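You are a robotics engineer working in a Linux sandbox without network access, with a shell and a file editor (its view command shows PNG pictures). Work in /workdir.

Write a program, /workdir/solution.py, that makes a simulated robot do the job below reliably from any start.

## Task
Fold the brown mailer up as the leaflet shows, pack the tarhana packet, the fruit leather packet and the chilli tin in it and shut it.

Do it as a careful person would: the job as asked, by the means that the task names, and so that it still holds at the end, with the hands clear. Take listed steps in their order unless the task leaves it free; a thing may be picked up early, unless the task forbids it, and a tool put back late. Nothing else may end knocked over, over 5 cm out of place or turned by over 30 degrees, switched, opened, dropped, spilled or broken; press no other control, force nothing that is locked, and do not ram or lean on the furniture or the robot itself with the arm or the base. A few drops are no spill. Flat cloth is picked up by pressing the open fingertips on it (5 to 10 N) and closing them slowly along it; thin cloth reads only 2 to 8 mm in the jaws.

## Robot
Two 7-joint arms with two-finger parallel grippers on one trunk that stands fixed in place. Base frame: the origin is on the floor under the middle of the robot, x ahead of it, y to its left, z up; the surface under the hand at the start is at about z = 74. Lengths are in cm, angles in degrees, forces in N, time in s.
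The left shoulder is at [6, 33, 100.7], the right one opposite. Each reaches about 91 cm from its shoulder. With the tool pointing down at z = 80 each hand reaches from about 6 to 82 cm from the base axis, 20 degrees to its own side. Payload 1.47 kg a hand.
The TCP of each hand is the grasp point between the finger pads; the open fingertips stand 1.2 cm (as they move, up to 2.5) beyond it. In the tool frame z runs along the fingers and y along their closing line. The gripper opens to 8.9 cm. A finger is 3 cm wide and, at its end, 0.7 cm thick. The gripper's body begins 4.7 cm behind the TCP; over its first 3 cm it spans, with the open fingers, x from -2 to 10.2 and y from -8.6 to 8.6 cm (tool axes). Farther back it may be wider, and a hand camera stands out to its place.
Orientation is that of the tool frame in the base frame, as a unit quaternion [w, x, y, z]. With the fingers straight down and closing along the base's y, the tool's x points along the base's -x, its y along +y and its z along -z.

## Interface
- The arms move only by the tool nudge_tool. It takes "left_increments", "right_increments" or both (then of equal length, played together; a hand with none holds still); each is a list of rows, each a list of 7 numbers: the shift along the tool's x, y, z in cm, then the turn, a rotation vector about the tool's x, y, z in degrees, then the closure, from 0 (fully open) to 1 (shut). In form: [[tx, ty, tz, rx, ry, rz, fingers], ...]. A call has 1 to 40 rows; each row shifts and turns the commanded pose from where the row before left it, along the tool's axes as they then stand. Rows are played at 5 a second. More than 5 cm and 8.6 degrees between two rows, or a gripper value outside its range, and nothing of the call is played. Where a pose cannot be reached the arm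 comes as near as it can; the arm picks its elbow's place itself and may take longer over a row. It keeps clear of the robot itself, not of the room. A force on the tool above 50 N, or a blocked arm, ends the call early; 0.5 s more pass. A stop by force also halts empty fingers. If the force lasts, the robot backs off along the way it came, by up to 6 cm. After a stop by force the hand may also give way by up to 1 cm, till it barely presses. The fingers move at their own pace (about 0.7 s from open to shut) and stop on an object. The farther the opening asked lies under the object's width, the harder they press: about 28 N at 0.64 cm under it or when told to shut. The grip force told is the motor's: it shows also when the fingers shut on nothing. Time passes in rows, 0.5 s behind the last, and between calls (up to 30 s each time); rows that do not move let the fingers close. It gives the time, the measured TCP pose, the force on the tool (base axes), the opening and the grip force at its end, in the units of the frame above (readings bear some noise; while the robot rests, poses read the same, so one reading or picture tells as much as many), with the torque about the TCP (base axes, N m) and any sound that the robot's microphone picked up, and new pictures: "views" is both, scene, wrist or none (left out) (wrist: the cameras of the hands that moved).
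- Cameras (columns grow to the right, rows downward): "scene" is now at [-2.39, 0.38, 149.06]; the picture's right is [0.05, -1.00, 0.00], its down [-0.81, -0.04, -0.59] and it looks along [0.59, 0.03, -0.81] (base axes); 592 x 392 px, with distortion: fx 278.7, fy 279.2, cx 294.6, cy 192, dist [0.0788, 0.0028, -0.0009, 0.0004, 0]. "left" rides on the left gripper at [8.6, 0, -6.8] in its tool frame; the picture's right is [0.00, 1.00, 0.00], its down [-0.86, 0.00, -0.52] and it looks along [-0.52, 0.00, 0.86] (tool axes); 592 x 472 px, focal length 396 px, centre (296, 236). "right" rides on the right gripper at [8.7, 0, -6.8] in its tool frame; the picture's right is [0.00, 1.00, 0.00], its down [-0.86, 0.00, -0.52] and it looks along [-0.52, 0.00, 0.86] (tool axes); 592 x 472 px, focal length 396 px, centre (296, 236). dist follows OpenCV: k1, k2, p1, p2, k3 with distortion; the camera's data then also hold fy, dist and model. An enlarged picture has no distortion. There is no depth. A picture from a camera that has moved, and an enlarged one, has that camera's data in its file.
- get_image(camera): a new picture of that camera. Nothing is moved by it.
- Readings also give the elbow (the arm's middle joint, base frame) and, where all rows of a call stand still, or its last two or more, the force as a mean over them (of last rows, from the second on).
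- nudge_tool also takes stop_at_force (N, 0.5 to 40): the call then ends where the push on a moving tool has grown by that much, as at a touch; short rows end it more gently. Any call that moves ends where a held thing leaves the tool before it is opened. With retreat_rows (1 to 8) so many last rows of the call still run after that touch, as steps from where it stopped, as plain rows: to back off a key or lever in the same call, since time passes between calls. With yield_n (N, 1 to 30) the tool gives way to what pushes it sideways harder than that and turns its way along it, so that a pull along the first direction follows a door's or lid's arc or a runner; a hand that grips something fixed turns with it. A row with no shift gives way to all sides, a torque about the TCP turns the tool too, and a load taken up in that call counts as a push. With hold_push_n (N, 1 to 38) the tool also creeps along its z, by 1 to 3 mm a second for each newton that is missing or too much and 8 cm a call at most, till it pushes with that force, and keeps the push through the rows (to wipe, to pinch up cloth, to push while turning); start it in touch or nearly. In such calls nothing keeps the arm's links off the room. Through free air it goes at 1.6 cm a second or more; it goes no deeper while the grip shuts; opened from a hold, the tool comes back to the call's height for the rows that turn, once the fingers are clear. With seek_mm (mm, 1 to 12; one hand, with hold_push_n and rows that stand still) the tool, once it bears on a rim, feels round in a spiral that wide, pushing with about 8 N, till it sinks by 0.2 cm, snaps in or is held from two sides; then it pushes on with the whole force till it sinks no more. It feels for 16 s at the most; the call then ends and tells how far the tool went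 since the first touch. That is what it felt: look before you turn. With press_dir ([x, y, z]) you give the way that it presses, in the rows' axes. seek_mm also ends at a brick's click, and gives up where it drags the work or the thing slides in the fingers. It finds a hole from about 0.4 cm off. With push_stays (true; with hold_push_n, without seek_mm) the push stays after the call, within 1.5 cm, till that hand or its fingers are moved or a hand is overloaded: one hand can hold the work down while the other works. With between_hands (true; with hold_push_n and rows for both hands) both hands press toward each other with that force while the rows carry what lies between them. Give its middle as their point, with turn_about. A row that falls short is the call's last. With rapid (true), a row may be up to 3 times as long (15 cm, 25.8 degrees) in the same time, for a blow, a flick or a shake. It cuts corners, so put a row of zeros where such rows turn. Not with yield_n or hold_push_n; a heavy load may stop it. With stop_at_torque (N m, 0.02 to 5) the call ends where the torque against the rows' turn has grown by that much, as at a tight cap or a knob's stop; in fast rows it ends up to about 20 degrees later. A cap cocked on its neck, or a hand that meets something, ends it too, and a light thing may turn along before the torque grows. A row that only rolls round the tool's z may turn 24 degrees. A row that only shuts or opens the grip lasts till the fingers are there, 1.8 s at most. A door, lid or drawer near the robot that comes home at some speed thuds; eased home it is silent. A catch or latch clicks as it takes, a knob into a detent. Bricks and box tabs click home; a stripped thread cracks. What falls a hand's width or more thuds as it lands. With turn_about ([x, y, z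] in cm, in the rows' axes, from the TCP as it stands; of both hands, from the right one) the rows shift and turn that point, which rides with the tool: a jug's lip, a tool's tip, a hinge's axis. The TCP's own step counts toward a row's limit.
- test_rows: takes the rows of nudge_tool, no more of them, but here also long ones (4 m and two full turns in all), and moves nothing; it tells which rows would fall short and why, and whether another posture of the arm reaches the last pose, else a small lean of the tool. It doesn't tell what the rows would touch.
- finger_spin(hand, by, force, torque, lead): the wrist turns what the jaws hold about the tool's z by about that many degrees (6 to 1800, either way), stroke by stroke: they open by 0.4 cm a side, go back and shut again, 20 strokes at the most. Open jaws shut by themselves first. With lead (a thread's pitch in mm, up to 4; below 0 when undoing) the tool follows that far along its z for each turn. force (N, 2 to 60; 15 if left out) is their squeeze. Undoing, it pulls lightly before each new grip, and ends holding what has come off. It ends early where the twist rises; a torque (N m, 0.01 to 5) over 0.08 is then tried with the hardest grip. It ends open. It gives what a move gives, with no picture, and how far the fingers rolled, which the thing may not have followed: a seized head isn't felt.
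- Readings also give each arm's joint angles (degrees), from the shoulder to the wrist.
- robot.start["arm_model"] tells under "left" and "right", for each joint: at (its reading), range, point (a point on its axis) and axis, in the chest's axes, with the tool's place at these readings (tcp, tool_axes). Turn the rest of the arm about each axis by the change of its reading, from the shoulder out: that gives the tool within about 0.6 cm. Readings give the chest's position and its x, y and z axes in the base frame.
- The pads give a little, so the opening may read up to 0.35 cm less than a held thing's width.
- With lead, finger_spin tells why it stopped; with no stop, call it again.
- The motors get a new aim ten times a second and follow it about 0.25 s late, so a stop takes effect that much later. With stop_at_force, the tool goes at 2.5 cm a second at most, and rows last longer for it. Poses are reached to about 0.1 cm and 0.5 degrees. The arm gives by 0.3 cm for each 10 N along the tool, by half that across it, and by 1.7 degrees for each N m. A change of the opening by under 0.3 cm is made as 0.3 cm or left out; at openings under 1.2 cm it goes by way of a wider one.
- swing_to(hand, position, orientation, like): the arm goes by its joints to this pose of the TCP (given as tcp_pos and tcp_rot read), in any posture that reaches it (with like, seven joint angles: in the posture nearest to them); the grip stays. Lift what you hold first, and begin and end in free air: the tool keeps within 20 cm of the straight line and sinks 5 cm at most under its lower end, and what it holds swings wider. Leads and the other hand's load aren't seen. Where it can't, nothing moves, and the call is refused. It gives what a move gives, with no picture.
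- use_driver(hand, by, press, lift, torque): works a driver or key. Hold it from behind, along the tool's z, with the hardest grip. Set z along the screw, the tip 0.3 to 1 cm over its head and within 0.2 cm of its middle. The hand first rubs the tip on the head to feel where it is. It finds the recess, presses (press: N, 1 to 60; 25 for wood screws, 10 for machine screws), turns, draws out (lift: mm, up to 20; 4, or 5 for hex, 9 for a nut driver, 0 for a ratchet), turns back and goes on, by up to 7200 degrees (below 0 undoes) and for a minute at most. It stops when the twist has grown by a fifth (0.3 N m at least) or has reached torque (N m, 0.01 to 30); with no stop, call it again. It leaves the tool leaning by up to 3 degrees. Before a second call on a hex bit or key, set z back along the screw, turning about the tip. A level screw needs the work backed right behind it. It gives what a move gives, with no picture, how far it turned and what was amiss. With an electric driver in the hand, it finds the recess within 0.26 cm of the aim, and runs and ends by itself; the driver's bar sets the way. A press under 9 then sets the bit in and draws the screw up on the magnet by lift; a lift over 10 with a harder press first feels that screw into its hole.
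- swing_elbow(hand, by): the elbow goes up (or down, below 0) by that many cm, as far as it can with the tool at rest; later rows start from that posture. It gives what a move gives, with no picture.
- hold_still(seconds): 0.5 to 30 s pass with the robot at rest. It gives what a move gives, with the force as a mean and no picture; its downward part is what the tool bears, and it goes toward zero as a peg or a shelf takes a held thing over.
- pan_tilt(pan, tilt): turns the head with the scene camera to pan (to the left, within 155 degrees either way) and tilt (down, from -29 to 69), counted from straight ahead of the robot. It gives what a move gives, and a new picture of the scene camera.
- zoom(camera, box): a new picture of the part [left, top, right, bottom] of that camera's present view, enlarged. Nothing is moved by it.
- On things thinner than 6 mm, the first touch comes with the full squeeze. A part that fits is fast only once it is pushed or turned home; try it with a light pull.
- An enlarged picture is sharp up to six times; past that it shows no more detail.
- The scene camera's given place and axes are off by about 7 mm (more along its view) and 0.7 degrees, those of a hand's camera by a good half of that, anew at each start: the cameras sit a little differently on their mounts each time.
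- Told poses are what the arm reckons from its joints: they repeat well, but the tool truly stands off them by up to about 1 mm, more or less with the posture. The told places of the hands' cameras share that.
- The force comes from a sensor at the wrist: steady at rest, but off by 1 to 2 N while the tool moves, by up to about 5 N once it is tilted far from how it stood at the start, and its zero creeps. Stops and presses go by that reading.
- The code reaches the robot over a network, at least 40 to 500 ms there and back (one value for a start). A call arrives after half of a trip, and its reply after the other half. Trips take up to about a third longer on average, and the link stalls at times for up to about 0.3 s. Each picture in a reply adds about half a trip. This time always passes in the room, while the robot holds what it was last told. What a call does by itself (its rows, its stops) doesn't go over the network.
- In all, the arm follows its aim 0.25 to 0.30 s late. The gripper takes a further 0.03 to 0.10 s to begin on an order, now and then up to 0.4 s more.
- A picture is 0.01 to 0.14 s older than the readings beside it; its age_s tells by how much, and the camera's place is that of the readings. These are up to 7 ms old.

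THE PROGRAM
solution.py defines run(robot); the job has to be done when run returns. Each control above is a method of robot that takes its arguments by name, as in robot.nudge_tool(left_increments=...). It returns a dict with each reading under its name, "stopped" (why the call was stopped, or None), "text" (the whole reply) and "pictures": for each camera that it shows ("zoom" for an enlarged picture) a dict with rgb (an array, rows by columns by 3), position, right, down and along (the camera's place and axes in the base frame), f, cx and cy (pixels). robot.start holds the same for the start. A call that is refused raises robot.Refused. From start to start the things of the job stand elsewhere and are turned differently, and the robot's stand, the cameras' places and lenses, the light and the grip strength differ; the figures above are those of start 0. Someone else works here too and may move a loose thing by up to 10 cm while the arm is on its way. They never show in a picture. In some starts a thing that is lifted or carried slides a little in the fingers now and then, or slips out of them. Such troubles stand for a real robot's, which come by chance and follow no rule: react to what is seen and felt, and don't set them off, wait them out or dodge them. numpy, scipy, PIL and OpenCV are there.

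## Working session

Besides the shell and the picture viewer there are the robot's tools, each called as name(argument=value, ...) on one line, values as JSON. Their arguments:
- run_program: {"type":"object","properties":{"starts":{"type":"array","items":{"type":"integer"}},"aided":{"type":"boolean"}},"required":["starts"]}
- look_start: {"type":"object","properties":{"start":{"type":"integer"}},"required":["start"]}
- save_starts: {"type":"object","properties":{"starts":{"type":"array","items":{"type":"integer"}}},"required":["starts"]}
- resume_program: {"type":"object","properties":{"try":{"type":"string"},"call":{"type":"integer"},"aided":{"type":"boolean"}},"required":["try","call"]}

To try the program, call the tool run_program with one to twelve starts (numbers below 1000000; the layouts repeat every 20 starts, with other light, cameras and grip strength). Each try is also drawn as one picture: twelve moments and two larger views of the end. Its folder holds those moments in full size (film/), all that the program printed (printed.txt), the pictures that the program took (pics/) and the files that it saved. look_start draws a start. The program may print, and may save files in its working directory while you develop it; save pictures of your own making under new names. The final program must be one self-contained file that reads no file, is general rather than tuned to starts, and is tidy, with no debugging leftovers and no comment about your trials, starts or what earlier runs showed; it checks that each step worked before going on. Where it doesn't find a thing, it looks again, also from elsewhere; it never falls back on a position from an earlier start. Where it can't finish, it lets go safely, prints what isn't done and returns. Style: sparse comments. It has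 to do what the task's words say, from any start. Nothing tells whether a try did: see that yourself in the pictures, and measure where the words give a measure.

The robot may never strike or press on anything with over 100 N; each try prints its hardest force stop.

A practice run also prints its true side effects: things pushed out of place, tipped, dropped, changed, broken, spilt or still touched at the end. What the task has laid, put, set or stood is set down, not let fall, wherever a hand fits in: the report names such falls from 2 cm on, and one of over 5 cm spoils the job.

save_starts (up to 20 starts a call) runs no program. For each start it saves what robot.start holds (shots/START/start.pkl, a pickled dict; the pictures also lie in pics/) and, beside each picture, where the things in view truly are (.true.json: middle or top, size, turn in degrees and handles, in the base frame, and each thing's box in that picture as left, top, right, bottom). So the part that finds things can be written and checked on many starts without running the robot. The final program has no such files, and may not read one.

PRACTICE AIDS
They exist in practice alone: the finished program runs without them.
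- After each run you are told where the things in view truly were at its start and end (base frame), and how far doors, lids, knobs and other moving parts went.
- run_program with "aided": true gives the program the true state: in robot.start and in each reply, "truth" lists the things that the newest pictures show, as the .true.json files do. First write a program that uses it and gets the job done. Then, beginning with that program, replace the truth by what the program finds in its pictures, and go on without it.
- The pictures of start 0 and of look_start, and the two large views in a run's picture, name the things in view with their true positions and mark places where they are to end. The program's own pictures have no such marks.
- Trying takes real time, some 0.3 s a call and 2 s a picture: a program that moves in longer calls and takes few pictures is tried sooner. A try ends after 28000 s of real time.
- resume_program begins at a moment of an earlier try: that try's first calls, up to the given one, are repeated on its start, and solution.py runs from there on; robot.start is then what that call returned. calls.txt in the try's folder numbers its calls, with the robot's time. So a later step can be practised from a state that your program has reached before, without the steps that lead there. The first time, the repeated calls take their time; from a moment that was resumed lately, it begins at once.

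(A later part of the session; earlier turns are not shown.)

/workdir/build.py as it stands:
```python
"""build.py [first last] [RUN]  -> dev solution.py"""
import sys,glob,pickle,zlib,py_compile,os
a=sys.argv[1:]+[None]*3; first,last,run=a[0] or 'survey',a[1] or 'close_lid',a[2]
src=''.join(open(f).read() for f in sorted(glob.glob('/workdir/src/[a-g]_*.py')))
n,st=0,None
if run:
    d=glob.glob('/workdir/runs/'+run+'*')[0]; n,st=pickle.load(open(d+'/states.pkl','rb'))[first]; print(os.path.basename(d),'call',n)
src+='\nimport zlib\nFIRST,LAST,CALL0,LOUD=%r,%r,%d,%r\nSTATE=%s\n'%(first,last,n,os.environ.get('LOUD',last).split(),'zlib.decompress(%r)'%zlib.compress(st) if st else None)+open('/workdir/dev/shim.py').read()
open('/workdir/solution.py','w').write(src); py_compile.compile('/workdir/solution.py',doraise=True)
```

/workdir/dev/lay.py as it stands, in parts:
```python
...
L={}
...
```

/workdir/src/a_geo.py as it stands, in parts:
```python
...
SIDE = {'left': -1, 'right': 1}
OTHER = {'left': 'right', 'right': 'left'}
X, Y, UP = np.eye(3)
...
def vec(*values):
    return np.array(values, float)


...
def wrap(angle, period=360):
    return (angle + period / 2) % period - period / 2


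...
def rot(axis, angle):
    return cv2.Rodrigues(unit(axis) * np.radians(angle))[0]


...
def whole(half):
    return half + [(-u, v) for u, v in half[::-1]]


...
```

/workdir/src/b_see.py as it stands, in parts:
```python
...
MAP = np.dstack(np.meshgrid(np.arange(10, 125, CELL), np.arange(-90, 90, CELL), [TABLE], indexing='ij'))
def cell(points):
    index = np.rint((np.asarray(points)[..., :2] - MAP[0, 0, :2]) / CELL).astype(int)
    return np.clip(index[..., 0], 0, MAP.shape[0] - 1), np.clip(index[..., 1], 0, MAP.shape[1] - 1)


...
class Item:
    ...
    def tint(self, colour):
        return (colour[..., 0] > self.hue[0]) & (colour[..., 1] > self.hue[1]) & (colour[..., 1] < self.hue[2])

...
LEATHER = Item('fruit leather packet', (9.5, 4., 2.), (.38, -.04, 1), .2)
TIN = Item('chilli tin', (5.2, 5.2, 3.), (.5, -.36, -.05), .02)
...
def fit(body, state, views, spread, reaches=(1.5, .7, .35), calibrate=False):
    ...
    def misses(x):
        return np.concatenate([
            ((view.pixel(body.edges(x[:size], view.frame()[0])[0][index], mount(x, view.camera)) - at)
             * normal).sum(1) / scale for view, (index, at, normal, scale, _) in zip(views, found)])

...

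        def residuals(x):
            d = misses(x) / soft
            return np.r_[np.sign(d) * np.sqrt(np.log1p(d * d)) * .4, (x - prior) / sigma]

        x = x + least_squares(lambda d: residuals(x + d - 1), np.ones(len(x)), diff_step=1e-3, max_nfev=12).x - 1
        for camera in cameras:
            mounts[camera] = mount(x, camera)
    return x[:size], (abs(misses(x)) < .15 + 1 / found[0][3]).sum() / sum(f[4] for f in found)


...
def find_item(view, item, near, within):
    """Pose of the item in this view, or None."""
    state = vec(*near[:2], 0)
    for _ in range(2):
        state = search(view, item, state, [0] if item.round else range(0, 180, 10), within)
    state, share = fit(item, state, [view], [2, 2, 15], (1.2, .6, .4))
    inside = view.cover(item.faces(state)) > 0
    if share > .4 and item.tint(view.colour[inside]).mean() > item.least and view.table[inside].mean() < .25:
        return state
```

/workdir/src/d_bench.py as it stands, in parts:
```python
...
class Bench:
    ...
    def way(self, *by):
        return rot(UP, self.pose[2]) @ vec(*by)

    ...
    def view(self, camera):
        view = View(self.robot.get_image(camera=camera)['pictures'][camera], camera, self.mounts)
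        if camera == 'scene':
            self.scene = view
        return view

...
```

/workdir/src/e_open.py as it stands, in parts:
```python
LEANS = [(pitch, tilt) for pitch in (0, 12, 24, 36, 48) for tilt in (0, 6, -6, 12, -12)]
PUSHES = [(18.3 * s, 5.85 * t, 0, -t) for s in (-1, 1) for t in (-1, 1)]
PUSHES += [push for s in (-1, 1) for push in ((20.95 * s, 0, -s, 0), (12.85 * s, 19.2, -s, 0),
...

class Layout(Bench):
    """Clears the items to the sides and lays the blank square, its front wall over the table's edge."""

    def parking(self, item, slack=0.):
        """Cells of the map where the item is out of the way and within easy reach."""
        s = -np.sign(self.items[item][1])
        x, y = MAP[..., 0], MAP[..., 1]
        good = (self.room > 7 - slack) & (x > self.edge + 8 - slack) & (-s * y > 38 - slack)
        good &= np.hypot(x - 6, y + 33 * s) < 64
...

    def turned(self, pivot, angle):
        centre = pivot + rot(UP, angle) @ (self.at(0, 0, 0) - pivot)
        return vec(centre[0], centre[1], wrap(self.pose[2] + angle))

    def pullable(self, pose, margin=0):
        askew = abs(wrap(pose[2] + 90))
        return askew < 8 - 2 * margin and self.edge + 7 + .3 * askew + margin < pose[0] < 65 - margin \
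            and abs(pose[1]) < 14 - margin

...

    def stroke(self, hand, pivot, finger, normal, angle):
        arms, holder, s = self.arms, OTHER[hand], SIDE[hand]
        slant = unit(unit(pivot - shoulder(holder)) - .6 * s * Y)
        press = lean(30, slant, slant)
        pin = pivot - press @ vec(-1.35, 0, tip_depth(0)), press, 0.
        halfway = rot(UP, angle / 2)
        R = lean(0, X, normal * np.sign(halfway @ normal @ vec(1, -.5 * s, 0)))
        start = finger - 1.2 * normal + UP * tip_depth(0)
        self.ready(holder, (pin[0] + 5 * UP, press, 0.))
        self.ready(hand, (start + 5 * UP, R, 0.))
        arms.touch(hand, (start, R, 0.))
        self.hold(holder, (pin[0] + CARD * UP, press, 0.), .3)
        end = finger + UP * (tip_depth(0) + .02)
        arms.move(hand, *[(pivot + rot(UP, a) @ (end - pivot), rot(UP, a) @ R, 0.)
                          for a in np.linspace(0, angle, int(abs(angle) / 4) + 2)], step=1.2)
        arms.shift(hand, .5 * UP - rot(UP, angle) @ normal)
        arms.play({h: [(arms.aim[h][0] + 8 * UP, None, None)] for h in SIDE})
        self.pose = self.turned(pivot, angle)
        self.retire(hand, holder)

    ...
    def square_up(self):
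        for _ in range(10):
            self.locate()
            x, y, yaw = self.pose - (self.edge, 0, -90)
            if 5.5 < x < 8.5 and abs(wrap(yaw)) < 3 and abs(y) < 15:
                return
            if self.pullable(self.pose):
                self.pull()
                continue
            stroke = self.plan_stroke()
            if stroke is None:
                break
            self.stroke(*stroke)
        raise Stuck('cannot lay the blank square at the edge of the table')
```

View /workdir/v/a.png

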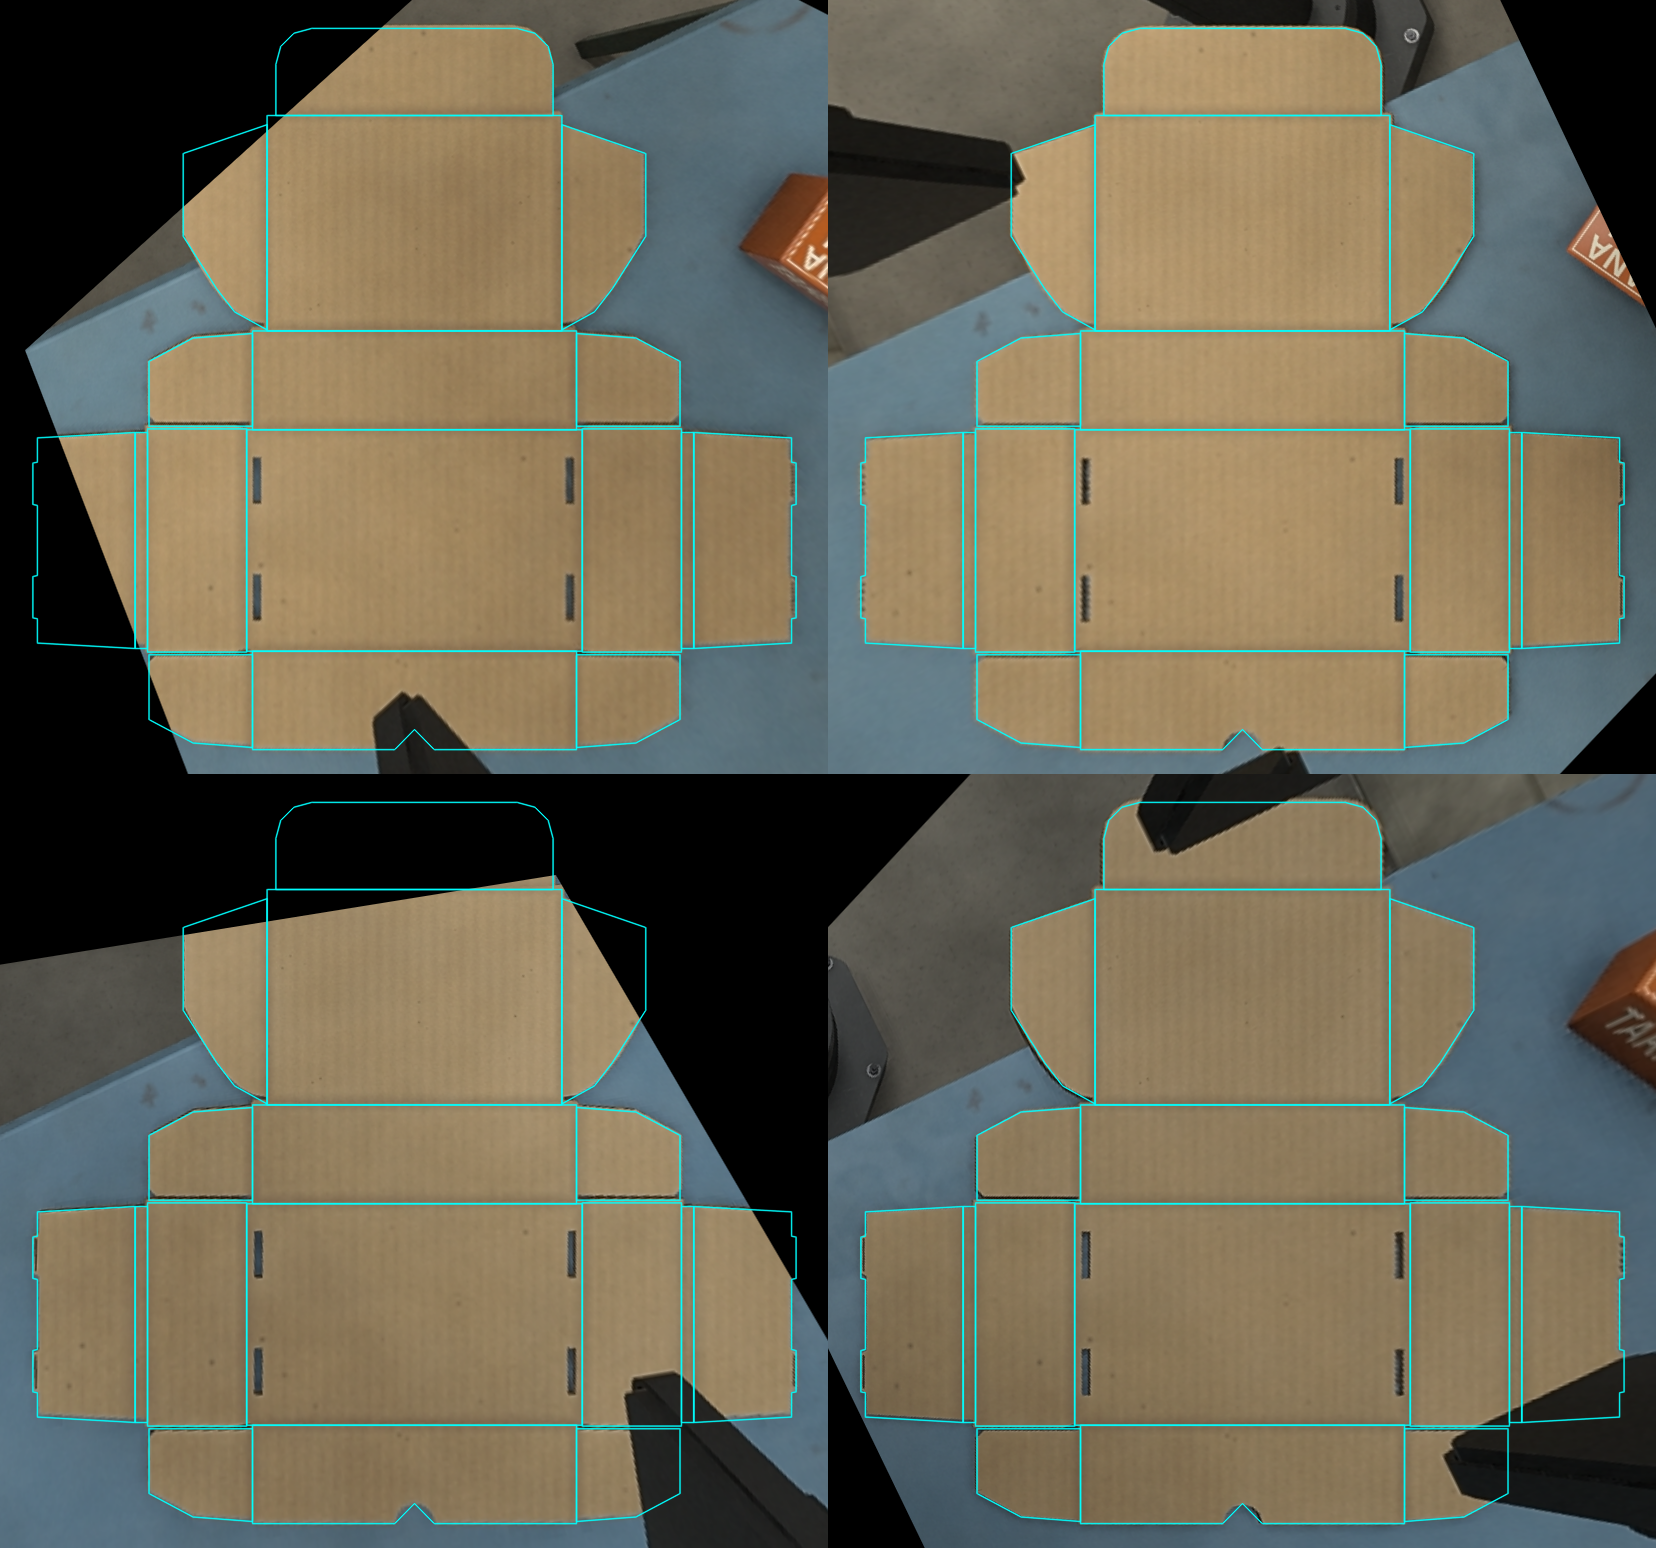

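```bash
cd /workdir && python3 - <<'E'
import re
p='src/b_see.py'; s=open(p).read()
s=s.replace("(abs(misses(x)) < .15 + 1 / found[0][3]).sum()","(abs(misses(x)) < .3 + 1 / found[0][3]).sum()")
s=s.replace("""    if share > .4 and item.tint(view.colour[inside]).mean() > item.least and view.table[inside].mean() < .25:
        return state""","""    plain = item.round and view.camera != 'scene' and share > .8
    if share > .4 and view.table[inside].mean() < .25 and (plain or item.tint(view.colour[inside]).mean() > item.least):
        return state""")
open(p,'w').write(s)
E
cat dev/lay.py | head -30; python3 dev/lay.py | cut -c1-200; cat /tmp/t4.py
```

```text
import pickle,json,glob,numpy as np,cv2
def proj(c,P):
    d=P-c['position']; z=d@c['along']; x=(d@c['right'])/z; y=(d@c['down'])/z
    if 'dist' in c:
        k1,k2,p1,p2,k3=c['dist']; r=x*x+y*y; f=1+k1*r+k2*r*r+k3*r**3
        x,y=x*f+2*p1*x*y+p2*(r+2*x*x),y*f+p1*(r+2*y*y)+2*p2*x*y
    return c['cx']+c['f']*x,c['cy']+c.get('fy',c['f'])*y
L={}
for n in range(20):
    s=pickle.load(open(f'/workdir/shots/{n}/start.pkl','rb')); c=s['pictures']['scene']; T={}
    for f in glob.glob(f'/workdir/shots/{n}/pics/*.true.json'):
        for t in json.load(open(f))['things']: T[t['name']]=t
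    X,Y=np.meshgrid(np.arange(10,130,.5),np.arange(-100,100,.5),indexing='ij'); x,y=proj(c,np.dstack([X,Y,X*0+74]))
    im=cv2.remap(c['rgb'],x.astype('f4'),y.astype('f4'),cv2.INTER_LINEAR).astype(float)+4
    q=np.log(im[...,0]/im[...,2]); qt=np.percentile(q[80:110,100:300],25); m=(q<qt+.25)&(im.sum(2)>90)
    r=np.where(m.sum(1)>100)[0]; xe=X[r[0],0]; k=np.where(m[r[0]+4:r[0]+30].sum(0)>12)[0]
    L[n]=dict(T=T,xe=xe,y0=Y[0,k[0]],y1=Y[0,k[-1]])
    if __name__=='__main__' and n>15:
        f=lambda k:'(%3.0f,%3.0f,%4.0f)'%(*T[k]['centre'][:2],T[k]['yaw']) if k in T else '      -       '
        print('%2d xe %4.1f y %4.0f %3.0f'%(n,xe,L[n]['y0'],L[n]['y1']),'M',f('brown mailer'),'T',f('tarhana packet'),'L',f('fruit leather packet'),'C',f('chilli tin'),'leaf',f('mailer leaflet'),[k for k in T if 'mailer' not in k and 'packet' not in k and 'tin' not in k], 'J3',s['left_joint angles'][2],s['right_joint angles'][2],'z %.0f %.0f'%(s['left_tcp_pos'][2],s['right_tcp_pos'][2]), s['chest position'][2], s['head pan, tilt'])
16 xe 42.0 y  -62  66 M ( 63,-12,  59) T ( 51, 18,  99) L ( 69, 23, 139) C ( 64,-38, -82) leaf       -        [] J3 -14.4 -71.9 z 104 97 100.69 [-4.7, 51.1]
17 xe 31.5 y  -65  64 M ( 48, -0, -83) T ( 73, 29,  54) L ( 57, 27, -46) C ( 44,-41,-164) leaf       -        [] J3 -14.2 -48.6 z 106 104 100.7 [-3.0, 51.1]
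18 xe 35.5 y  -74  56 M ( 52,-13,-105) T ( 63, 31, -21) L ( 69,  8,  23) C ( 65,-39, 152) leaf       -        [] J3 -14.1 -45.8 z 103 103 100.71 [-4.5, 45.1]
19 xe 36.0 y  -68  62 M ( 53,  0,  34) T ( 60, 32,-116) L ( 78, 26, -45) C ( 57,-26, -65) leaf       -        [] J3 -15.3 -51.6 z 101 100 100.7 [3.0, 50.4]
import sys,time,json; sys.path.insert(0,'/workdir/dev')
from lay import L,pickle
exec(''.join(open('/workdir/src/'+f+'.py').read() for f in 'a_geo b_see c_arms d_bench e_open'.split()))
np.set_printoptions(precision=0,suppress=True,linewidth=200)
class Fake:
    def __init__(s,n): s.start=pickle.load(open('/workdir/shots/%d/start.pkl'%n,'rb'))
for n in range(20):
    j=Layout(Fake(n)); T=L[n]['T']['brown mailer']; j.pose=vec(*T['centre'][:2],T['yaw']); j.edge=L[n]['xe']+1
    j.room=np.maximum(j.edge+50-MAP[...,0],0); j.items={TIN:vec(j.edge+12,-41,0),LEATHER:vec(j.edge+12,43,0)}
    o='%2d'%n; t0=time.time()
    for k in range(6):
        x,y,yaw=j.pose-(j.edge,0,-90); o+=' %s'%vec(x,y,wrap(yaw))
        if j.pullable(j.pose): break
        st=j.plan_stroke()
        if st is None: o+=' NONE'; break
        h,pivot,f,nn,a=st; o+=' %s%d'%(h[0],a)
        j.pose=np.r_[(pivot+rot(UP,a)@(j.at(0,0,0)-pivot))[:2],wrap(j.pose[2]+a)]
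    print(o,'%.0fs'%(time.time()-t0))
```

```bash
cd /workdir && sed -i 's/ and n>15//' dev/lay.py && python3 dev/lay.py | cut -c1-118; python3 /tmp/t4.py
```

```text
 0 xe 32.0 y  -64  66 M ( 53,  5,-136) T ( 58, 33,-119) L ( 47, 35,  70) C ( 54,-32,  66) leaf       -        [] J3 -2
 1 xe 34.0 y  -75  54 M ( 56,  5, 165) T ( 40, 23, -77) L ( 74, 23,  92) C ( 51,-44, -65) leaf       -        [] J3 -5
 2 xe 38.0 y  -73  54 M ( 56, -6, -62) T ( 50, 19,-145) L ( 62, 21,-110) C ( 56,-40, 143) leaf       -        [] J3 -1
 3 xe 32.5 y  -62  55 M ( 44, 10, -91) T ( 72, 21, -19) L ( 65, 41,  21) C ( 41,-19, 109) leaf       -        [] J3 67
 4 xe 36.5 y  -69  60 M ( 57,  5, 171) T ( 52, 37, -52) L ( 80, 20,  71) C ( 67,-29,-154) leaf       -        [] J3 -6
 5 xe 36.5 y  -59  72 M ( 55, 12, 161) T ( 66, 29,-170) L ( 53, 33, 127) C ( 55,-36,-146) leaf       -        [] J3 53
 6 xe 35.5 y  -58  69 M ( 50,  2,-106) T ( 50, 43,   4) L ( 60, 35,-165) C ( 54,-29, -11) leaf       -        [] J3 -2
 7 xe 35.5 y  -52 100 M ( 66,  9,  30) T ( 45, 45,  83) L ( 75, 36,  79) C ( 53,-14,-124) leaf       -        [] J3 62
 8 xe 36.0 y  -71  56 M ( 55,  6, 138) T ( 51, 37, 120) L ( 68, 26, -11) C ( 52,-30,-174) leaf       -        [] J3 -4
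 9 xe 30.5 y  -73  56 M ( 46, -6, -75) T ( 51, 24,  28) L ( 74, 17, 143) C ( 64,-34,  50) leaf       -        [] J3 -1
10 xe 36.5 y  -71  60 M ( 69, -7, 120) T ( 48, 32, -71) L ( 71, 35, 178) C ( 60,-33,  -8) leaf       -        [] J3 -1
11 xe 47.5 y  -56  74 M ( 67, 10,  65) T ( 63, 38,-151) L ( 84, 41, 130) C ( 77,-17, 127) leaf       -        [] J3 -4
12 xe 36.5 y  -68  58 M ( 56,-13,-153) T ( 70, 14,-177) L ( 53, 24, -66) C ( 50,-46,-147) leaf       -        [] J3 2.
13 xe 30.0 y  -61  64 M ( 43,  0, -96) T ( 67, 31, 168) L ( 69, 19, 148) C ( 49,-33,-129) leaf       -        [] J3 -1
14 xe 37.5 y  -63  65 M ( 60,  1, 161) T ( 55, 25, 122) L ( 69, 33, -47) C ( 60,-38,  49) leaf       -        [] J3 -5
15 xe 36.5 y  -70  61 M ( 70,  8, 113) T ( 71, 32, 161) L ( 52, 22,  52) C ( 61,-34,-119) leaf       -        [] J3 -6
16 xe 42.0 y  -62  66 M ( 63,-12,  59) T ( 51, 18,  99) L ( 69, 23, 139) C ( 64,-38, -82) leaf       -        [] J3 -1
17 xe 31.5 y  -65  64 M ( 48, -0, -83) T ( 73, 29,  54) L ( 57, 27, -46) C ( 44,-41,-164) leaf       -        [] J3 -1
18 xe 35.5 y  -74  56 M ( 52,-13,-105) T ( 63, 31, -21) L ( 69,  8,  23) C ( 65,-39, 152) leaf       -        [] J3 -1
19 xe 36.0 y  -68  62 M ( 53,  0,  34) T ( 60, 32,-116) L ( 78, 26, -45) C ( 57,-26, -65) leaf       -        [] J3 -1
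 0 [ 20.   5. -46.] l46 [11. -4.  0.] 0s
 1 [  21.    5. -105.] l50 [ 19.  -1. -55.] r56 [13. -1.  1.] 0s
 2 [17. -6. 28.] r-28 [13.  1.  0.] 0s
 3 [10. 10. -1.] 0s
 4 [ 20.   5. -99.] l44 [ 19.   0. -55.] r54 [13.  0. -1.] 0s
 5 [  18.   12. -109.] l48 [ 16.   7. -61.] r58 [14.  5. -3.] 0s
 6 [ 13.   2. -16.] l16 [11. -0.  0.] 0s
 7 [ 29.   9. 120.] l-78 [25. 10. 42.] l-42 [26.  8.  0.] 0s
 8 [  18.    6. -132.] l60 [ 14.   1. -72.] r72 [12. -2.  0.] 0s
 9 [15. -6. 15.] r-16 [12. -0. -1.] 0s
10 [  32.   -7. -150.] l58 [ 22.   6. -92.] r62 [ 19.   4. -30.] l30 [14. -2.  0.] 0s
11 [ 18.  10. 155.] r-48 [ 20.   5. 107.] r-52 [18. 10. 55.] l-26 [12.  5. 29.] r-28 [10. 12.  1.] 0s
12 [ 19. -13. -63.] l18 [ 18. -16. -45.] l-20 [ 25. -13. -65.] l18 [ 24. -17. -47.] r20 [ 20. -14. -27.] l-20 [ 23.  -7. -47.] r20 0s
13 [12.  0. -6.] 0s
14 [  22.    1. -109.] l54 [ 20.  -5. -55.] r56 [14. -5.  1.] 0s
15 [  32.    8. -157.] l76 [ 26.   4. -81.] r52 [ 21.   6. -29.] l28 [15. -3. -1.] 0s
16 [ 20. -12. 149.] r-76 [14. -6. 73.] l-42 [15. -2. 31.] r-30 [10.  5.  1.] 0s
17 [16. -0.  7.] 0s
18 [ 15. -13. -15.] r16 [ 14. -11.   1.] 0s
19 [ 16.   0. 124.] r-50 [18.  6. 74.] l-74 [14. -2.  0.] 0s
```

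```bash
cd /workdir && python3 build.py survey square_up
```

```text
(no output)
```

run_program(starts=[11,1], aided=true)

```text
start 11: the program ran to its end; ended at 420 s after 225 calls; force stops 0; side effects: none; picture: runs/045_start11/film.png
truly, at the start (base frame, cm): brown mailer middle [66.7, 9.8, 74.1], turned 65.0 degrees; tarhana packet middle [62.8, 37.6, 75.4], turned -151.0 degrees; brown mailer inside top [66.3, 9.9, 74.3], turned 65.0 degrees; fruit leather packet middle [83.5, 41.2, 75.0], turned 130.0 degrees; chilli tin middle [77.0, -17.3, 75.5], turned 127.0 degrees; brown mailer left inner wall middle [58.9, -6.7, 74.1], turned to 0.0 degrees (shut 90.0, open 0.0); brown mailer left back ear middle [53.7, 2.9, 74.1], turned to 0.0 degrees (shut 90.0, open 0.0); brown mailer left wall top middle [60.2, -4.0, 74.1], turned to 0.0 degrees (shut 90.0, open 0.0); brown mailer left lid wing middle [46.2, 8.2, 74.1], turned to 0.0 degrees (shut 90.0, open 0.0); brown mailer left outer wall middle [61.5, -1.2, 74.1], turned to 0.0 degrees (shut 90.0, open 0.0); brown mailer tuck flap middle [43.2, 20.9, 74.1], turned to -0.0 degrees (shut 90.0, open 0.0); brown mailer right lid wing middle [55.0, 26.6, 74.1], turned to 0.0 degrees (shut 90.0, open 0.0); brown mailer left front ear middle [69.6, -4.6, 74.1], turned to -0.0 degrees (shut 90.0, open 0.0); brown mailer lid middle [50.8, 17.3, 74.1], turned to -0.0 degrees (shut 90.0, open 0.0); brown mailer back wall middle [58.6, 13.6, 74.1], turned to -0.0 degrees (shut 90.0, open 0.0); brown mailer right back ear middle [63.8, 24.1, 74.1], turned to 0.0 degrees (shut 90.0, open 0.0)
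truly, at the end (base frame, cm): brown mailer middle [62.7, -4.4, 74.2], turned -40.0 degrees; tarhana packet middle [68.4, 43.5, 75.4], turned -146.0 degrees; brown mailer inside top [62.9, -4.1, 74.3], turned -40.0 degrees; fruit leather packet middle [55.8, 48.0, 75.0], turned 141.0 degrees; chilli tin middle [59.6, -40.8, 75.5], turned 107.0 degrees; brown mailer left back ear middle [59.4, 9.9, 74.2], turned to 0.1 degrees (shut 90.0, open 0.0); brown mailer left inner wall middle [48.8, 7.4, 74.2], turned to 0.0 degrees (shut 90.0, open 0.0); brown mailer left wall top middle [51.1, 5.4, 74.2], turned to -0.0 degrees (shut 90.0, open 0.0); brown mailer left lid wing middle [66.4, 15.8, 74.2], turned to 0.0 degrees (shut 90.0, open 0.0); brown mailer left outer wall middle [53.4, 3.4, 74.2], turned to 0.0 degrees (shut 90.0, open 0.0); brown mailer right front ear middle [66.0, -18.7, 74.2], turned to 0.0 degrees (shut 90.0, open 0.0); brown mailer front wall middle [57.0, -11.2, 74.2], turned to 0.0 degrees (shut 90.0, open 0.0); brown mailer left front ear middle [48.1, -3.5, 74.2], turned to 0.0 degrees (shut 90.0, open 0.0); brown mailer back wall middle [68.4, 2.4, 74.2], turned to -0.0 degrees (shut 90.0, open 0.0); brown mailer lid middle [74.1, 9.1, 74.2], turned to -0.0 degrees (shut 90.0, open 0.0); brown mailer right outer wall middle [71.9, -12.2, 74.2], turned to 0.0 degrees (shut 90.0, open 0.0)
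truly, parts that move: brown mailer left inner wall turns from 90 (shut) to 0 (open) degrees: 0 at the start, 0 to 0 on the way, 0 at the end; brown mailer left back ear turns from 90 (shut) to 0 (open) degrees: 0 at the start, 0 to 0.1 on the way, 0.1 at the end; brown mailer left wall top turns from 90 (shut) to 0 (open) degrees: 0 at the start, 0 to 0 on the way, -0 at the end; brown mailer left lid wing turns from 90 (shut) to 0 (open) degrees: 0 at the start, 0 to 0.1 on the way, 0 at the end; brown mailer left outer wall turns from 90 (shut) to 0 (open) degrees: 0 at the start, 0 to 0 on the way, 0 at the end; brown mailer tuck flap turns from 90 (shut) to 0 (open) degrees: -0 at the start, -0 to -0 on the way, 0 at the end; brown mailer right lid wing turns from 90 (shut) to 0 (open) degrees: 0 at the start, 0 to 0 on the way, 0 at the end; brown mailer left front ear turns from 90 (shut) to 0 (open) degrees: -0 at the start, -0 to -0 on the way, 0 at the end
[225 420s] FAILED square_up Stuck('cannot lay the blank square at the edge of the table') square_up:908 pose [ 61.6  -5.1 -35.8] err [-1.1 -0.7  4.2]

start 1: the program ran to its end; ended at 176 s after 96 calls; force stops 0; side effects: none; picture: runs/045_start1/film.png
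truly, at the start (base frame, cm): brown mailer middle [55.8, 4.8, 74.1], turned 165.0 degrees; tarhana packet middle [40.4, 22.8, 75.4], turned -77.0 degrees; brown mailer inside top [55.7, 4.4, 74.3], turned 165.0 degrees; fruit leather packet middle [73.9, 23.1, 75.0], turned 92.0 degrees; chilli tin middle [51.3, -44.1, 75.5], turned -65.0 degrees; brown mailer tuck flap middle [49.0, -20.3, 74.1], turned to -0.0 degrees (shut 90.0, open 0.0); brown mailer lid middle [51.2, -12.2, 74.1], turned to -0.0 degrees (shut 90.0, open 0.0); brown mailer left lid wing middle [61.0, -15.1, 74.1], turned to 0.0 degrees (shut 90.0, open 0.0); brown mailer right lid wing middle [41.3, -9.7, 74.1], turned to 0.0 degrees (shut 90.0, open 0.0); brown mailer right front ear middle [46.8, 16.3, 74.1], turned to -0.0 degrees (shut 90.0, open 0.0); brown mailer back wall middle [53.5, -3.8, 74.1], turned to -0.0 degrees (shut 90.0, open 0.0); brown mailer left back ear middle [64.8, -6.8, 74.1], turned to 0.0 degrees (shut 90.0, open 0.0); brown mailer right inner wall middle [38.2, 9.6, 74.1], turned to 0.0 degrees (shut 90.0, open 0.0); brown mailer right wall top middle [41.2, 8.8, 74.1], turned to 0.0 degrees (shut 90.0, open 0.0); brown mailer right back ear middle [42.2, -0.6, 74.1], turned to 0.0 degrees (shut 90.0, open 0.0); brown mailer right outer wall middle [44.1, 8.0, 74.1], turned to 0.0 degrees (shut 90.0, open 0.0)
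truly, at the end (base frame, cm): brown mailer middle [40.4, 0.5, 74.2], turned -90.0 degrees; tarhana packet middle [58.1, 40.4, 75.4], turned -53.0 degrees; brown mailer inside top [40.8, 0.5, 74.3], turned -90.0 degrees; fruit leather packet middle [45.1, 40.9, 75.0], turned 111.0 degrees; chilli tin middle [51.3, -44.1, 75.5], turned -65.0 degrees; brown mailer right inner wall middle [40.3, -17.7, 74.2], turned to 0.0 degrees (shut 90.0, open 0.0); brown mailer left inner wall middle [40.4, 18.8, 74.2], turned to 0.0 degrees (shut 90.0, open 0.0); brown mailer right wall top middle [40.3, -14.6, 74.1], turned to 0.0 degrees (shut 90.0, open 0.0); brown mailer left wall top middle [40.4, 15.7, 74.2], turned to -0.0 degrees (shut 90.0, open 0.0); brown mailer right outer wall middle [40.3, -11.6, 74.2], turned to -0.0 degrees (shut 90.0, open 0.0); brown mailer left outer wall middle [40.4, 12.7, 74.2], turned to -0.0 degrees (shut 90.0, open 0.0); brown mailer right front ear middle [31.5, -11.1, 74.2], turned to 0.0 degrees (shut 90.0, open 0.0); brown mailer right back ear middle [49.1, -11.2, 74.2], turned to 0.0 degrees (shut 90.0, open 0.0); brown mailer left front ear middle [31.6, 12.3, 74.2], turned to 0.0 degrees (shut 90.0, open 0.0); brown mailer left back ear middle [49.2, 12.2, 74.2], turned to 0.0 degrees (shut 90.0, open 0.0); brown mailer right lid wing middle [58.1, -9.7, 74.2], turned to 0.1 degrees (shut 90.0, open 0.0)
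truly, parts that move: brown mailer tuck flap turns from 90 (shut) to 0 (open) degrees: -0 at the start, -0 to -0 on the way, 0 at the end; brown mailer lid turns from 90 (shut) to 0 (open) degrees: -0 at the start, -0 to -0 on the way, 0 at the end; brown mailer left lid wing turns from 90 (shut) to 0 (open) degrees: 0 at the start, 0 to 0 on the way, 0 at the end; brown mailer right lid wing turns from 90 (shut) to 0 (open) degrees: 0 at the start, 0 to 0.1 on the way, 0.1 at the end; brown mailer right front ear turns from 90 (shut) to 0 (open) degrees: -0 at the start, -0 to -0 on the way, 0 at the end; brown mailer back wall turns from 90 (shut) to 0 (open) degrees: -0 at the start, -0 to -0 on the way, -0 at the end; brown mailer left back ear turns from 90 (shut) to 0 (open) degrees: 0 at the start, 0 to 0 on the way, 0 at the end; brown mailer right inner wall turns from 90 (shut) to 0 (open) degrees: 0 at the start, 0 to 0 on the way, 0 at the end
[96 176s] == square_up pose [ 40.3   0.5 -90.2] err [-0.1  0.  -0.2]
```

```bash
cd /workdir && grep -v '\]     ' runs/045_start11/log.txt | cut -c1-200 | sed -n '9,60p'; echo; grep -v '\]     ' runs/045_start1/log.txt | cut -c1-200; grep 'stroke' runs/045_start11/log.txt | grep '\]     ' | grep -v 'ready\|retire' | cut -c1-150 | head -40
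```

```text
[51 97s] pick chilli tin right [ 77.  -17.4   0.5] ([76.9, -17.2, 75.5], 127.0)
[55 107s] == clear_table pose [66.7  9.7 64.4] err [ 0.  -0.1 -0.6]
[56 107s] locate pose [66.7  9.6 64.4] err [ 0.  -0.2 -0.6]
[72 140s] stroke ['right', np.float64(-52.0)] None
[73 140s] locate pose [67.7  5.7 18.6] err [-0.  -0.1 -0.4]
[89 174s] stroke ['left', np.float64(-34.0)] None
[90 174s] locate pose [ 68.2  -4.9 -13.8] err [-0.  -0.2  0.2]
[106 204s] stroke ['left', np.float64(-40.0)] None
[107 204s] locate pose [ 65.7  -7.8 -49.3] err [-0.  -0.1 -0.3]
[123 234s] stroke ['left', np.float64(20.0)] None
[124 234s] locate pose [ 65.   -7.9 -31.8] err [-0.  -0.1  0.2]
[140 265s] stroke ['left', np.float64(-26.0)] None
[141 265s] locate pose [ 63.   -9.3 -55.2] err [-0.  -0.1 -0.2]
[157 296s] stroke ['right', np.float64(20.0)] None
[158 296s] locate pose [ 63.   -6.  -36.8] err [-0.  -0.2  0.2]
[174 328s] stroke ['left', np.float64(-24.0)] None
[175 328s] locate pose [ 63.   -5.9 -57. ] err [-0.  -0.1  0. ]
[191 358s] stroke ['left', np.float64(20.0)] None
[192 358s] locate pose [ 62.3  -5.9 -38.9] err [-0.1 -0.2  0.1]
[208 391s] stroke ['left', np.float64(-20.0)] None
[209 391s] locate pose [ 62.3  -5.8 -55.8] err [-0.1 -0.1  0.2]
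[225 420s] stroke ['right', np.float64(20.0)] None
[225 420s] FAILED square_up Stuck('cannot lay the blank square at the edge of the table') square_up:908 pose [ 61.6  -5.1 -35.8] err [-1.1 -0.7  4.2]

[6 8s] locate pose [ 58.4   4.6 164.5] err [ 2.6 -0.2 -0.5]
[21 37s] calibrate [] True
[23 37s] seek ['fruit leather packet'] None
[24 37s] seek ['chilli tin'] None
[25 37s] seek ['tarhana packet'] None
[25 37s] == survey pose [ 55.8   4.8 164.6] err [ 0.  -0.  -0.4]
[31 51s] pick fruit leather packet left [73.9 23.2 91.6] ([73.9, 23.1, 75.0], 92.0)
[42 70s] pick tarhana packet left [ 40.3  22.8 102.6] ([40.4, 22.8, 75.4], -77.0)
[46 79s] == clear_table pose [ 55.8   4.8 164.6] err [ 0.  -0.  -0.4]
[47 79s] locate pose [ 55.8   4.8 164.6] err [ 0.  -0.  -0.4]
[63 115s] stroke ['left', np.float64(48.0)] None
[64 115s] locate pose [  50.3   -1.2 -151.5] err [-0.   0.1 -0.5]
[80 150s] stroke ['right', np.float64(62.0)] None
[81 150s] locate pose [ 44.5   0.7 -94.2] err [-0.   0.  -0.2]
[95 176s] pull [] None
[96 176s] locate pose [ 40.3   0.5 -90.2] err [-0.1  0.  -0.2]
[96 176s] == square_up pose [ 40.3   0.5 -90.2] err [-0.1  0.  -0.2]
[63 123s]     stroke/touch r e [-0.1 -0.   0. ] F [-0.3 -0.3 -0.2] o 0.0 22.7 [16 47  7 80 -6 53 49] 
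[64 124s]     stroke/touch r e [-0.  -0.   0.6] F [-0.4 -0.3  0.5] o 0.0 22.6 [16 48  6 80 -6 52 49] 
[65 126s]     stroke/hold/touch l e [-0. -0.  0.] F [-0.3  0.2 -0.4] o 0.0 19.9 [ 13  34  16 115  36   6 -61] 
[66 128s]     stroke/hold/touch l e [0.  0.  0.7] F [-0.3  0.2  0.1] o 0.0 22.1 [ 12  35  17 115  37   5 -62] 
[67 129s]     stroke/hold l e [ 0.  -0.   0.3] F [-1.5  0.8  4. ] o 0.0 22.5 [ 12  35  17 115  37   5 -62] 
[68 133s]     square_up/stroke r e [0. 0. 0.] F [ 0.4 -1.6  0.7] o 0.0 22.5 [ 32  28  -3 116   2  36 106] 
[69 135s]     stroke r e [ 0.   0.  -0.1] F [ 0.1  0.1 -0.1] o 0.0 22.6 [ 32  27  -3 116   2  37 105] 
[70 136s]     square_up/stroke l e [-0. -0.  0.] F [-0.1 -0.1 -0.1] o 0.0 19.8 [ 16  24  10 116  32  14 -54] 
[70 136s]     square_up/stroke r e [-0.   0.1 -0. ] F [ 0.2 -0.2 -0.3] o 0.0 22.7 [ 32  18  -4 114   1  48 105] 
[80 156s]     stroke/touch l e [-0.1 -0.  -0. ] F [-0.2 -0.1 -0.2] o 0.0 19.6 [  1  21  -2 126   2  34 106] 
[81 158s]     stroke/touch l e [-0.1 -0.   0.6] F [-0.3 -0.1  0. ] o 0.0 20.4 [  1  22  -2 126   2  32 106] 
[82 159s]     stroke/hold/touch r e [-0.1 -0.   0. ] F [0.3 0.5 0. ] o 0.0 22.7 [ 19  26  23 127  59  -1 -78] 
[83 161s]     stroke/hold/touch r e [0.  0.  0.7] F [0.  0.3 0.2] o 0.0 22.1 [ 17  29  25 126  60  -2 -80] 
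[84 162s]     stroke/hold r e [0.  0.  0.3] F [-1.7 -0.8  5.5] o 0.0 21.6 [ 17  29  26 126  60  -3 -81] 
[85 167s]     square_up/stroke l e [-0.1 -0.   0.1] F [ 0.5  1.2 -0.4] o 0.0 20.3 [ 4 54  4 70 -4 56 83] 
[86 168s]     stroke l e [-0.  -0.1  0. ] F [-0.3 -0.1 -0.5] o 0.0 19.8 [ 3 54  4 69 -4 57 82] 
[87 170s]     square_up/stroke l e [-0.1 -0.1  0.1] F [-0.4 -0.1  0.2] o 0.0 19.8 [ 4 48  4 67 -3 66 82] 
[87 170s]     square_up/stroke r e [-0.1 -0.  -0. ] F [0.2 0.7 0. ] o 0.0 23.3 [ 30  14   9 130  45  10 -61] 
[97 186s]     stroke/touch l e [ 0.  -0.1  0. ] F [-0.6  0.2 -0.2] o 0.0 20.3 [ 11  29   7 112  -5  39   6] 
[98 188s]     stroke/touch l e [ 0.1 -0.1  0.6] F [-0.2 -0.3 -0.2] o 0.0 20.2 [ 11  30   6 112  -5  38   6] 
[99 190s]     stroke/hold/touch r e [-0.   0.1  0. ] F [-0.4  0.5 -0.1] o 0.0 22.6 [ 19  38  12 107  30   9 -54] 
[100 191s]     stroke/hold/touch r e [-0.  -0.   0.7] F [0.2 0.4 0.6] o 0.0 21.7 [ 19  40  13 107  31   8 -54] 
[101 192s]     stroke/hold r e [0.  0.  0.3] F [-1.4 -0.4  4.2] o 0.0 22.0 [ 19  40  13 107  31   8 -54] 
[102 196s]     square_up/stroke l e [-0.1  0.   0. ] F [-0.5  0.7  0.2] o 0.0 20.3 [  7  56  13  68 -12  58 -33] 
[103 197s]     stroke l e [-0.1  0.   0.1] F [-0.3  0.  -0.1] o 0.0 20.4 [  6  53  13  72 -12  57 -33] 
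[104 198s]     square_up/stroke l e [-0. -0.  0.] F [-0.3  0.  -0.2] o 0.0 20.3 [  6  47  14  69 -11  66 -34] 
[104 198s]     square_up/stroke r e [ 0.  -0.1  0. ] F [ 0.3  0.7 -0.2] o 0.0 22.6 [ 21  30   8 108  27  17 -48] 
[114 216s]     stroke/touch l e [ 0. -0.  0.] F [-0.4  0.1 -0.2] o 0.0 20.1 [ 11  36  12 100 -11  44  69] 
[115 218s]     stroke/touch l e [ 0.  -0.   0.6] F [-0.4  0.1 -0.2] o 0.0 20.2 [ 11  38  12 100 -11  43  69] 
[116 220s]     stroke/hold/touch r e [-0.1  0.2 -0.1] F [-0.2  0.1 -0.3] o 0.0 22.7 [  9  34  16 115  40   7 -65] 
[117 222s]     stroke/hold/touch r e [0.  0.1 0.7] F [-0.1  0.2  0.3] o 0.0 21.7 [  8  35  16 114  40   6 -66] 
[118 223s]     stroke/hold r e [0.  0.  0.3] F [-1.9 -0.3  4.7] o 0.0 21.8 [  8  35  17 114  40   6 -66] 
[119 227s]     square_up/stroke l e [-0.   0.1  0. ] F [ 0.4  0.2 -0.5] o 0.0 19.8 [ 19  28   9 115  -8  37  94] 
[120 228s]     stroke l e [-0. -0.  0.] F [-0.2 -0.2 -0.1] o 0.0 20.2 [ 18  28   9 115  -7  38  93] 
[121 229s]     square_up/stroke l e [-0.   0.1 -0. ] F [-0.1  0.  -0.6] o 0.0 19.9 [ 18  19  10 113  -5  48  91] 
[121 229s]     square_up/stroke r e [-0. -0. -0.] F [-0.1  0.8 -0.4] o 0.0 22.9 [ 13  24  10 116  34  16 -57] 
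[131 246s]     stroke/touch l e [-0.1 -0.  -0.1] F [-0.2  0.  -0.1] o 0.0 20.1 [ 10  36   7 101  -5  44 -12] 
[132 248s]     stroke/touch l e [-0.  -0.   0.6] F [-0.3  0.   0.1] o 0.0 20.5 [ 10  37   7 100  -6  43 -12] 
[133 250s]     stroke/hold/touch r e [-0.   0.1 -0. ] F [ 0.2  0.6 -0.1] o 0.0 22.4 [ 17  36  14 112  34   7 -57] 
[134 252s]     stroke/hold/touch r e [0.  0.1 0.7] F [0.  0.4 0.2] o 0.0 22.0 [ 16  37  15 112  34   6 -58] 
```

```bash
cd /workdir && python3 - <<'E'
p='src/e_open.py'; s=open(p).read()
a=s.index("    def turned(self"); b=s.index("    def stroke(self")
new='''    def pullable(self, poses, margin=0):
        x, y, askew = poses[..., 0], abs(poses[..., 1]), abs(wrap(poses[..., 2] + 90))
        return ((askew < 8 - 2 * margin) & (x > self.edge + 7 + .3 * askew + margin) & (y < 14 - margin)
                & (np.hypot(x + 3, y + 15) < 70 - margin))

    def strokes_from(self, pose, room, least):
        """The poses that one stroke can lead to, each with its row of STROKES and its angle."""
        def world(points):
            return complex(*pose[:2]) + np.exp(1j * np.radians(pose[2])) * points

        def clearance(points):
            return room[cell(np.stack([points.real, points.imag], -1))]

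        pivot, finger = world(STROKES[:, :1]), world(STROKES[:, 1:2])
        angles = np.sign(LEVERS)[:, None] * np.arange(0, 110, 3)
        spin = np.exp(1j * np.radians(angles))
        at, middle, centre = (pivot + spin * (p - pivot) for p in (finger, world(5.5j), world(0)))
        s = np.sign((pivot - finger).imag)
        good = (pivot.real > self.edge + 3) & (abs(pivot - 6 - 33j * s) < 77) & (middle.real > self.edge + 8)
        good &= (at.real > self.edge + 4) & (abs(at - 6 + 33j * s) < 68) & ((pivot - at).imag * s > 6)
        good = np.logical_and.accumulate(good & (clearance(at) > 5), 1)
        rows, columns = np.nonzero(good)
        good[good] = clearance(pivot[rows] + spin[rows, columns, None] * (world(CORNERS) - pivot[rows])).min(1) > least
        good = np.logical_and.accumulate(good, 1) & (abs(angles) > 5)
        poses = np.c_[centre[good].real, centre[good].imag, wrap(pose[2] + angles[good])]
        return poses, np.nonzero(good)[0], angles[good]

    def plan_stroke(self):
        """First of the fewest strokes that bring the blank where it can be drawn to the edge (a beam search)."""
        room = self.room.copy()
        for state in self.items.values():
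            room = np.minimum(room, np.linalg.norm(MAP[..., :2] - state[:2], axis=2) - 5)
        least = min(1.5, min(room[cell(self.at(c.real, c.imag, 0))] for c in CORNERS) - .6)
        beam = [(self.pose, None, 0)]
        for _ in range(6):
            found = []
            for pose, first, effort in beam:
                poses, rows, angles = self.strokes_from(pose, room, least)
                firsts = np.c_[rows, angles] if first is None else np.tile(first, (len(rows), 1))
                found.append(np.c_[poses, firsts, effort + 100 / abs(LEVERS[rows])])
            found = np.vstack(found)
            if not len(found):
                return None
            middle = found[:, 0] + 1j * found[:, 1] + 5.5j * np.exp(1j * np.radians(found[:, 2]))
            done = self.pullable(found, 2)
            cost = abs(wrap(found[:, 2] + 90)) + 1.5 * abs(middle - self.edge - 18) + found[:, 5] - 1000 * done
            found = found[np.argsort(cost)]
            if done.any():
                pivot, finger, normal = STROKES[int(found[0, 3])]
                return (self.at(pivot.real, pivot.imag, 0), self.at(finger.real, finger.imag, 0),
                        self.way(normal.real, normal.imag, 0), found[0, 4])
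            kept = np.sort(np.unique(np.rint(found[:, :3] / (3, 3, 12)), axis=0, return_index=True)[1])[:120]
            beam = [(row[:3], row[3:5], row[5]) for row in found[kept]]

'''
s=s[:a]+new+s[b:]
a=s.index("PUSHES = ["); b=s.index("class Layout")
s=s[:a]+'''
# A stroke turns the blank about one pressing finger while the other hand pushes an edge. Places are u + iv.
PUSHES = [(18.3 * s + 5.85j * t, -1j * t) for s in (-1, 1) for t in (-1, 1)]
PUSHES += [push for s in (-1, 1) for push in ((20.95 * s, -s), (12.85 * s + 19.2j, -s),
                                              (3.5 * s + 28.45j, -1j), (6 * s - 11.62j, 1j))]
PIVOTS = [u + 1j * v for u in (-6, 0, 6) for v in (-8, -3, 3, 9, 15, 21)] + [-13, 13, -18, 18]
STROKES = np.array([(pivot, edge - 1.55 * way, way) for pivot in PIVOTS for edge, way in PUSHES
                    if abs(edge - pivot) > 14 and abs(((edge - pivot) / way).imag) > 11])
LEVERS = ((STROKES[:, 0] - STROKES[:, 1]) / STROKES[:, 2]).imag
CORNERS = np.array([complex(*p) for p in whole([(3, -11.6), (8, -11.6), (13, -11), (14.8, -9), (21, -5.7), (21, 0), (21, 5.7),
                                                (14.8, 10), (13, 17), (13, 21.5), (7.5, 27.7), (2.5, 28.5)])])


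'''+s[b:]
s=s.replace('''    def stroke(self, hand, pivot, finger, normal, angle):
        arms, holder, s = self.arms, OTHER[hand], SIDE[hand]
''','''    def stroke(self, pivot, finger, normal, angle):
        hand = 'right' if finger[1] < pivot[1] else 'left'
        arms, holder, s, angle = self.arms, OTHER[hand], SIDE[hand], 1.04 * angle + np.sign(angle)
''')
s=s.replace("        self.pose = self.turned(pivot, angle)\n","        self.pose = np.r_[(pivot + rot(UP, angle) @ (self.at(0, 0, 0) - pivot))[:2], wrap(self.pose[2] + angle)]\n")
s=s.replace("abs(wrap(yaw)) < 3 and","abs(wrap(yaw)) < 4 and")
open(p,'w').write(s)
E
cat > /tmp/t4.py <<'E'
import sys,time,json; sys.path.insert(0,'/workdir/dev')
from lay import L,pickle
exec(''.join(open('/workdir/src/'+f+'.py').read() for f in 'a_geo b_see c_arms d_bench e_open'.split()))
np.set_printoptions(precision=0,suppress=True,linewidth=200)
print(len(STROKES))
class Fake:
    def __init__(s,n): s.start=pickle.load(open('/workdir/shots/%d/start.pkl'%n,'rb'))
for n in range(20):
    j=Layout(Fake(n)); T=L[n]['T']['brown mailer']; j.pose=vec(*T['centre'][:2],T['yaw']); j.edge=L[n]['xe']+1
    j.room=np.maximum(j.edge+43-MAP[...,0],0); j.items={TIN:vec(j.edge+12,-41,0),LEATHER:vec(j.edge+12,43,0)}
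    o='%2d'%n; t0=time.time()
    for k in range(8):
        x,y,yaw=j.pose-(j.edge,0,-90); o+=' %s'%vec(x,y,wrap(yaw))
        if j.pullable(j.pose): break
        st=j.plan_stroke()
        if st is None: o+=' NONE'; break
        pivot,f,nn,a=st; o+=' %d'%(a); assert np.sign(np.cross(f-pivot,nn)[2])==np.sign(a)
        j.pose=np.r_[(pivot+rot(UP,a)@(j.at(0,0,0)-pivot))[:2],wrap(j.pose[2]+a)]+np.random.randn(3)*(.5,.5,1.5)
    print(o,'%.0fs'%(time.time()-t0))
E
python3 /tmp/t4.py
```

```text
132
 0 [ 20.   5. -46.] 45 [11. -3. -3.] 0s
 1 [  21.    5. -105.] 24 [ 20.  -1. -81.] 60 [ 12.   9. -21.] 21 [12.  1. -2.] 0s
 2 [17. -6. 28.] -27 [13.  0.  0.] 0s
 3 [10. 10. -1.] 0s
 4 [ 20.   5. -99.] 24 [ 13.   3. -75.] 75 [11. -0.  2.] 0s
 5 [  18.   12. -109.] 36 [ 18.   4. -73.] 72 [11.  5.  2.] 0s
 6 [ 13.   2. -16.] 15 [12. -1. -1.] 0s
 7 [ 29.   9. 120.] -24 [21.  4. 95.] -96 [12.  0.  0.] 0s
 8 [  18.    6. -132.] 57 [ 14.   1. -76.] 75 [11. -1. -3.] 0s
 9 [15. -6. 15.] -15 [13. -1. -1.] 0s
10 [  32.   -7. -150.] 63 [ 23.  -3. -87.] 87 [14.  1. -1.] 0s
11 [ 18.  10. 155.] -36 [ 18.   3. 121.] -42 [19.  7. 78.] -57 [10. -2. 19.] -18 [10. -2.  2.] 0s
12 [ 19. -13. -63.] -6 [ 20. -14. -71.] 33 [ 15.  -6. -38.] 39 [ 9. -8.  3.] 0s
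13 [12.  0. -6.] 0s
14 [  22.    1. -109.] 18 [ 21.  -3. -92.] 93 [12.  0. -0.] 0s
15 [  32.    8. -157.] 60 [ 22.  -6. -94.] 93 [13. -2.  1.] 0s
16 [ 20. -12. 149.] -75 [14.  3. 74.] -45 [13. -2. 28.] -27 [12. -1. -0.] 0s
17 [16. -0.  7.] 0s
18 [ 15. -13. -15.] 15 [ 13. -10.   1.] 0s
19 [ 16.   0. 124.] -39 [17.  5. 86.] 6 [19.  6. 90.] -90 [10.  3.  1.] 0s
```

```bash
cd /workdir; LOUD='square_up raise_front raise_back back ears sides pack_all wings crease_flap close_lid' python3 build.py survey close_lid
```

```text
(no output)
```

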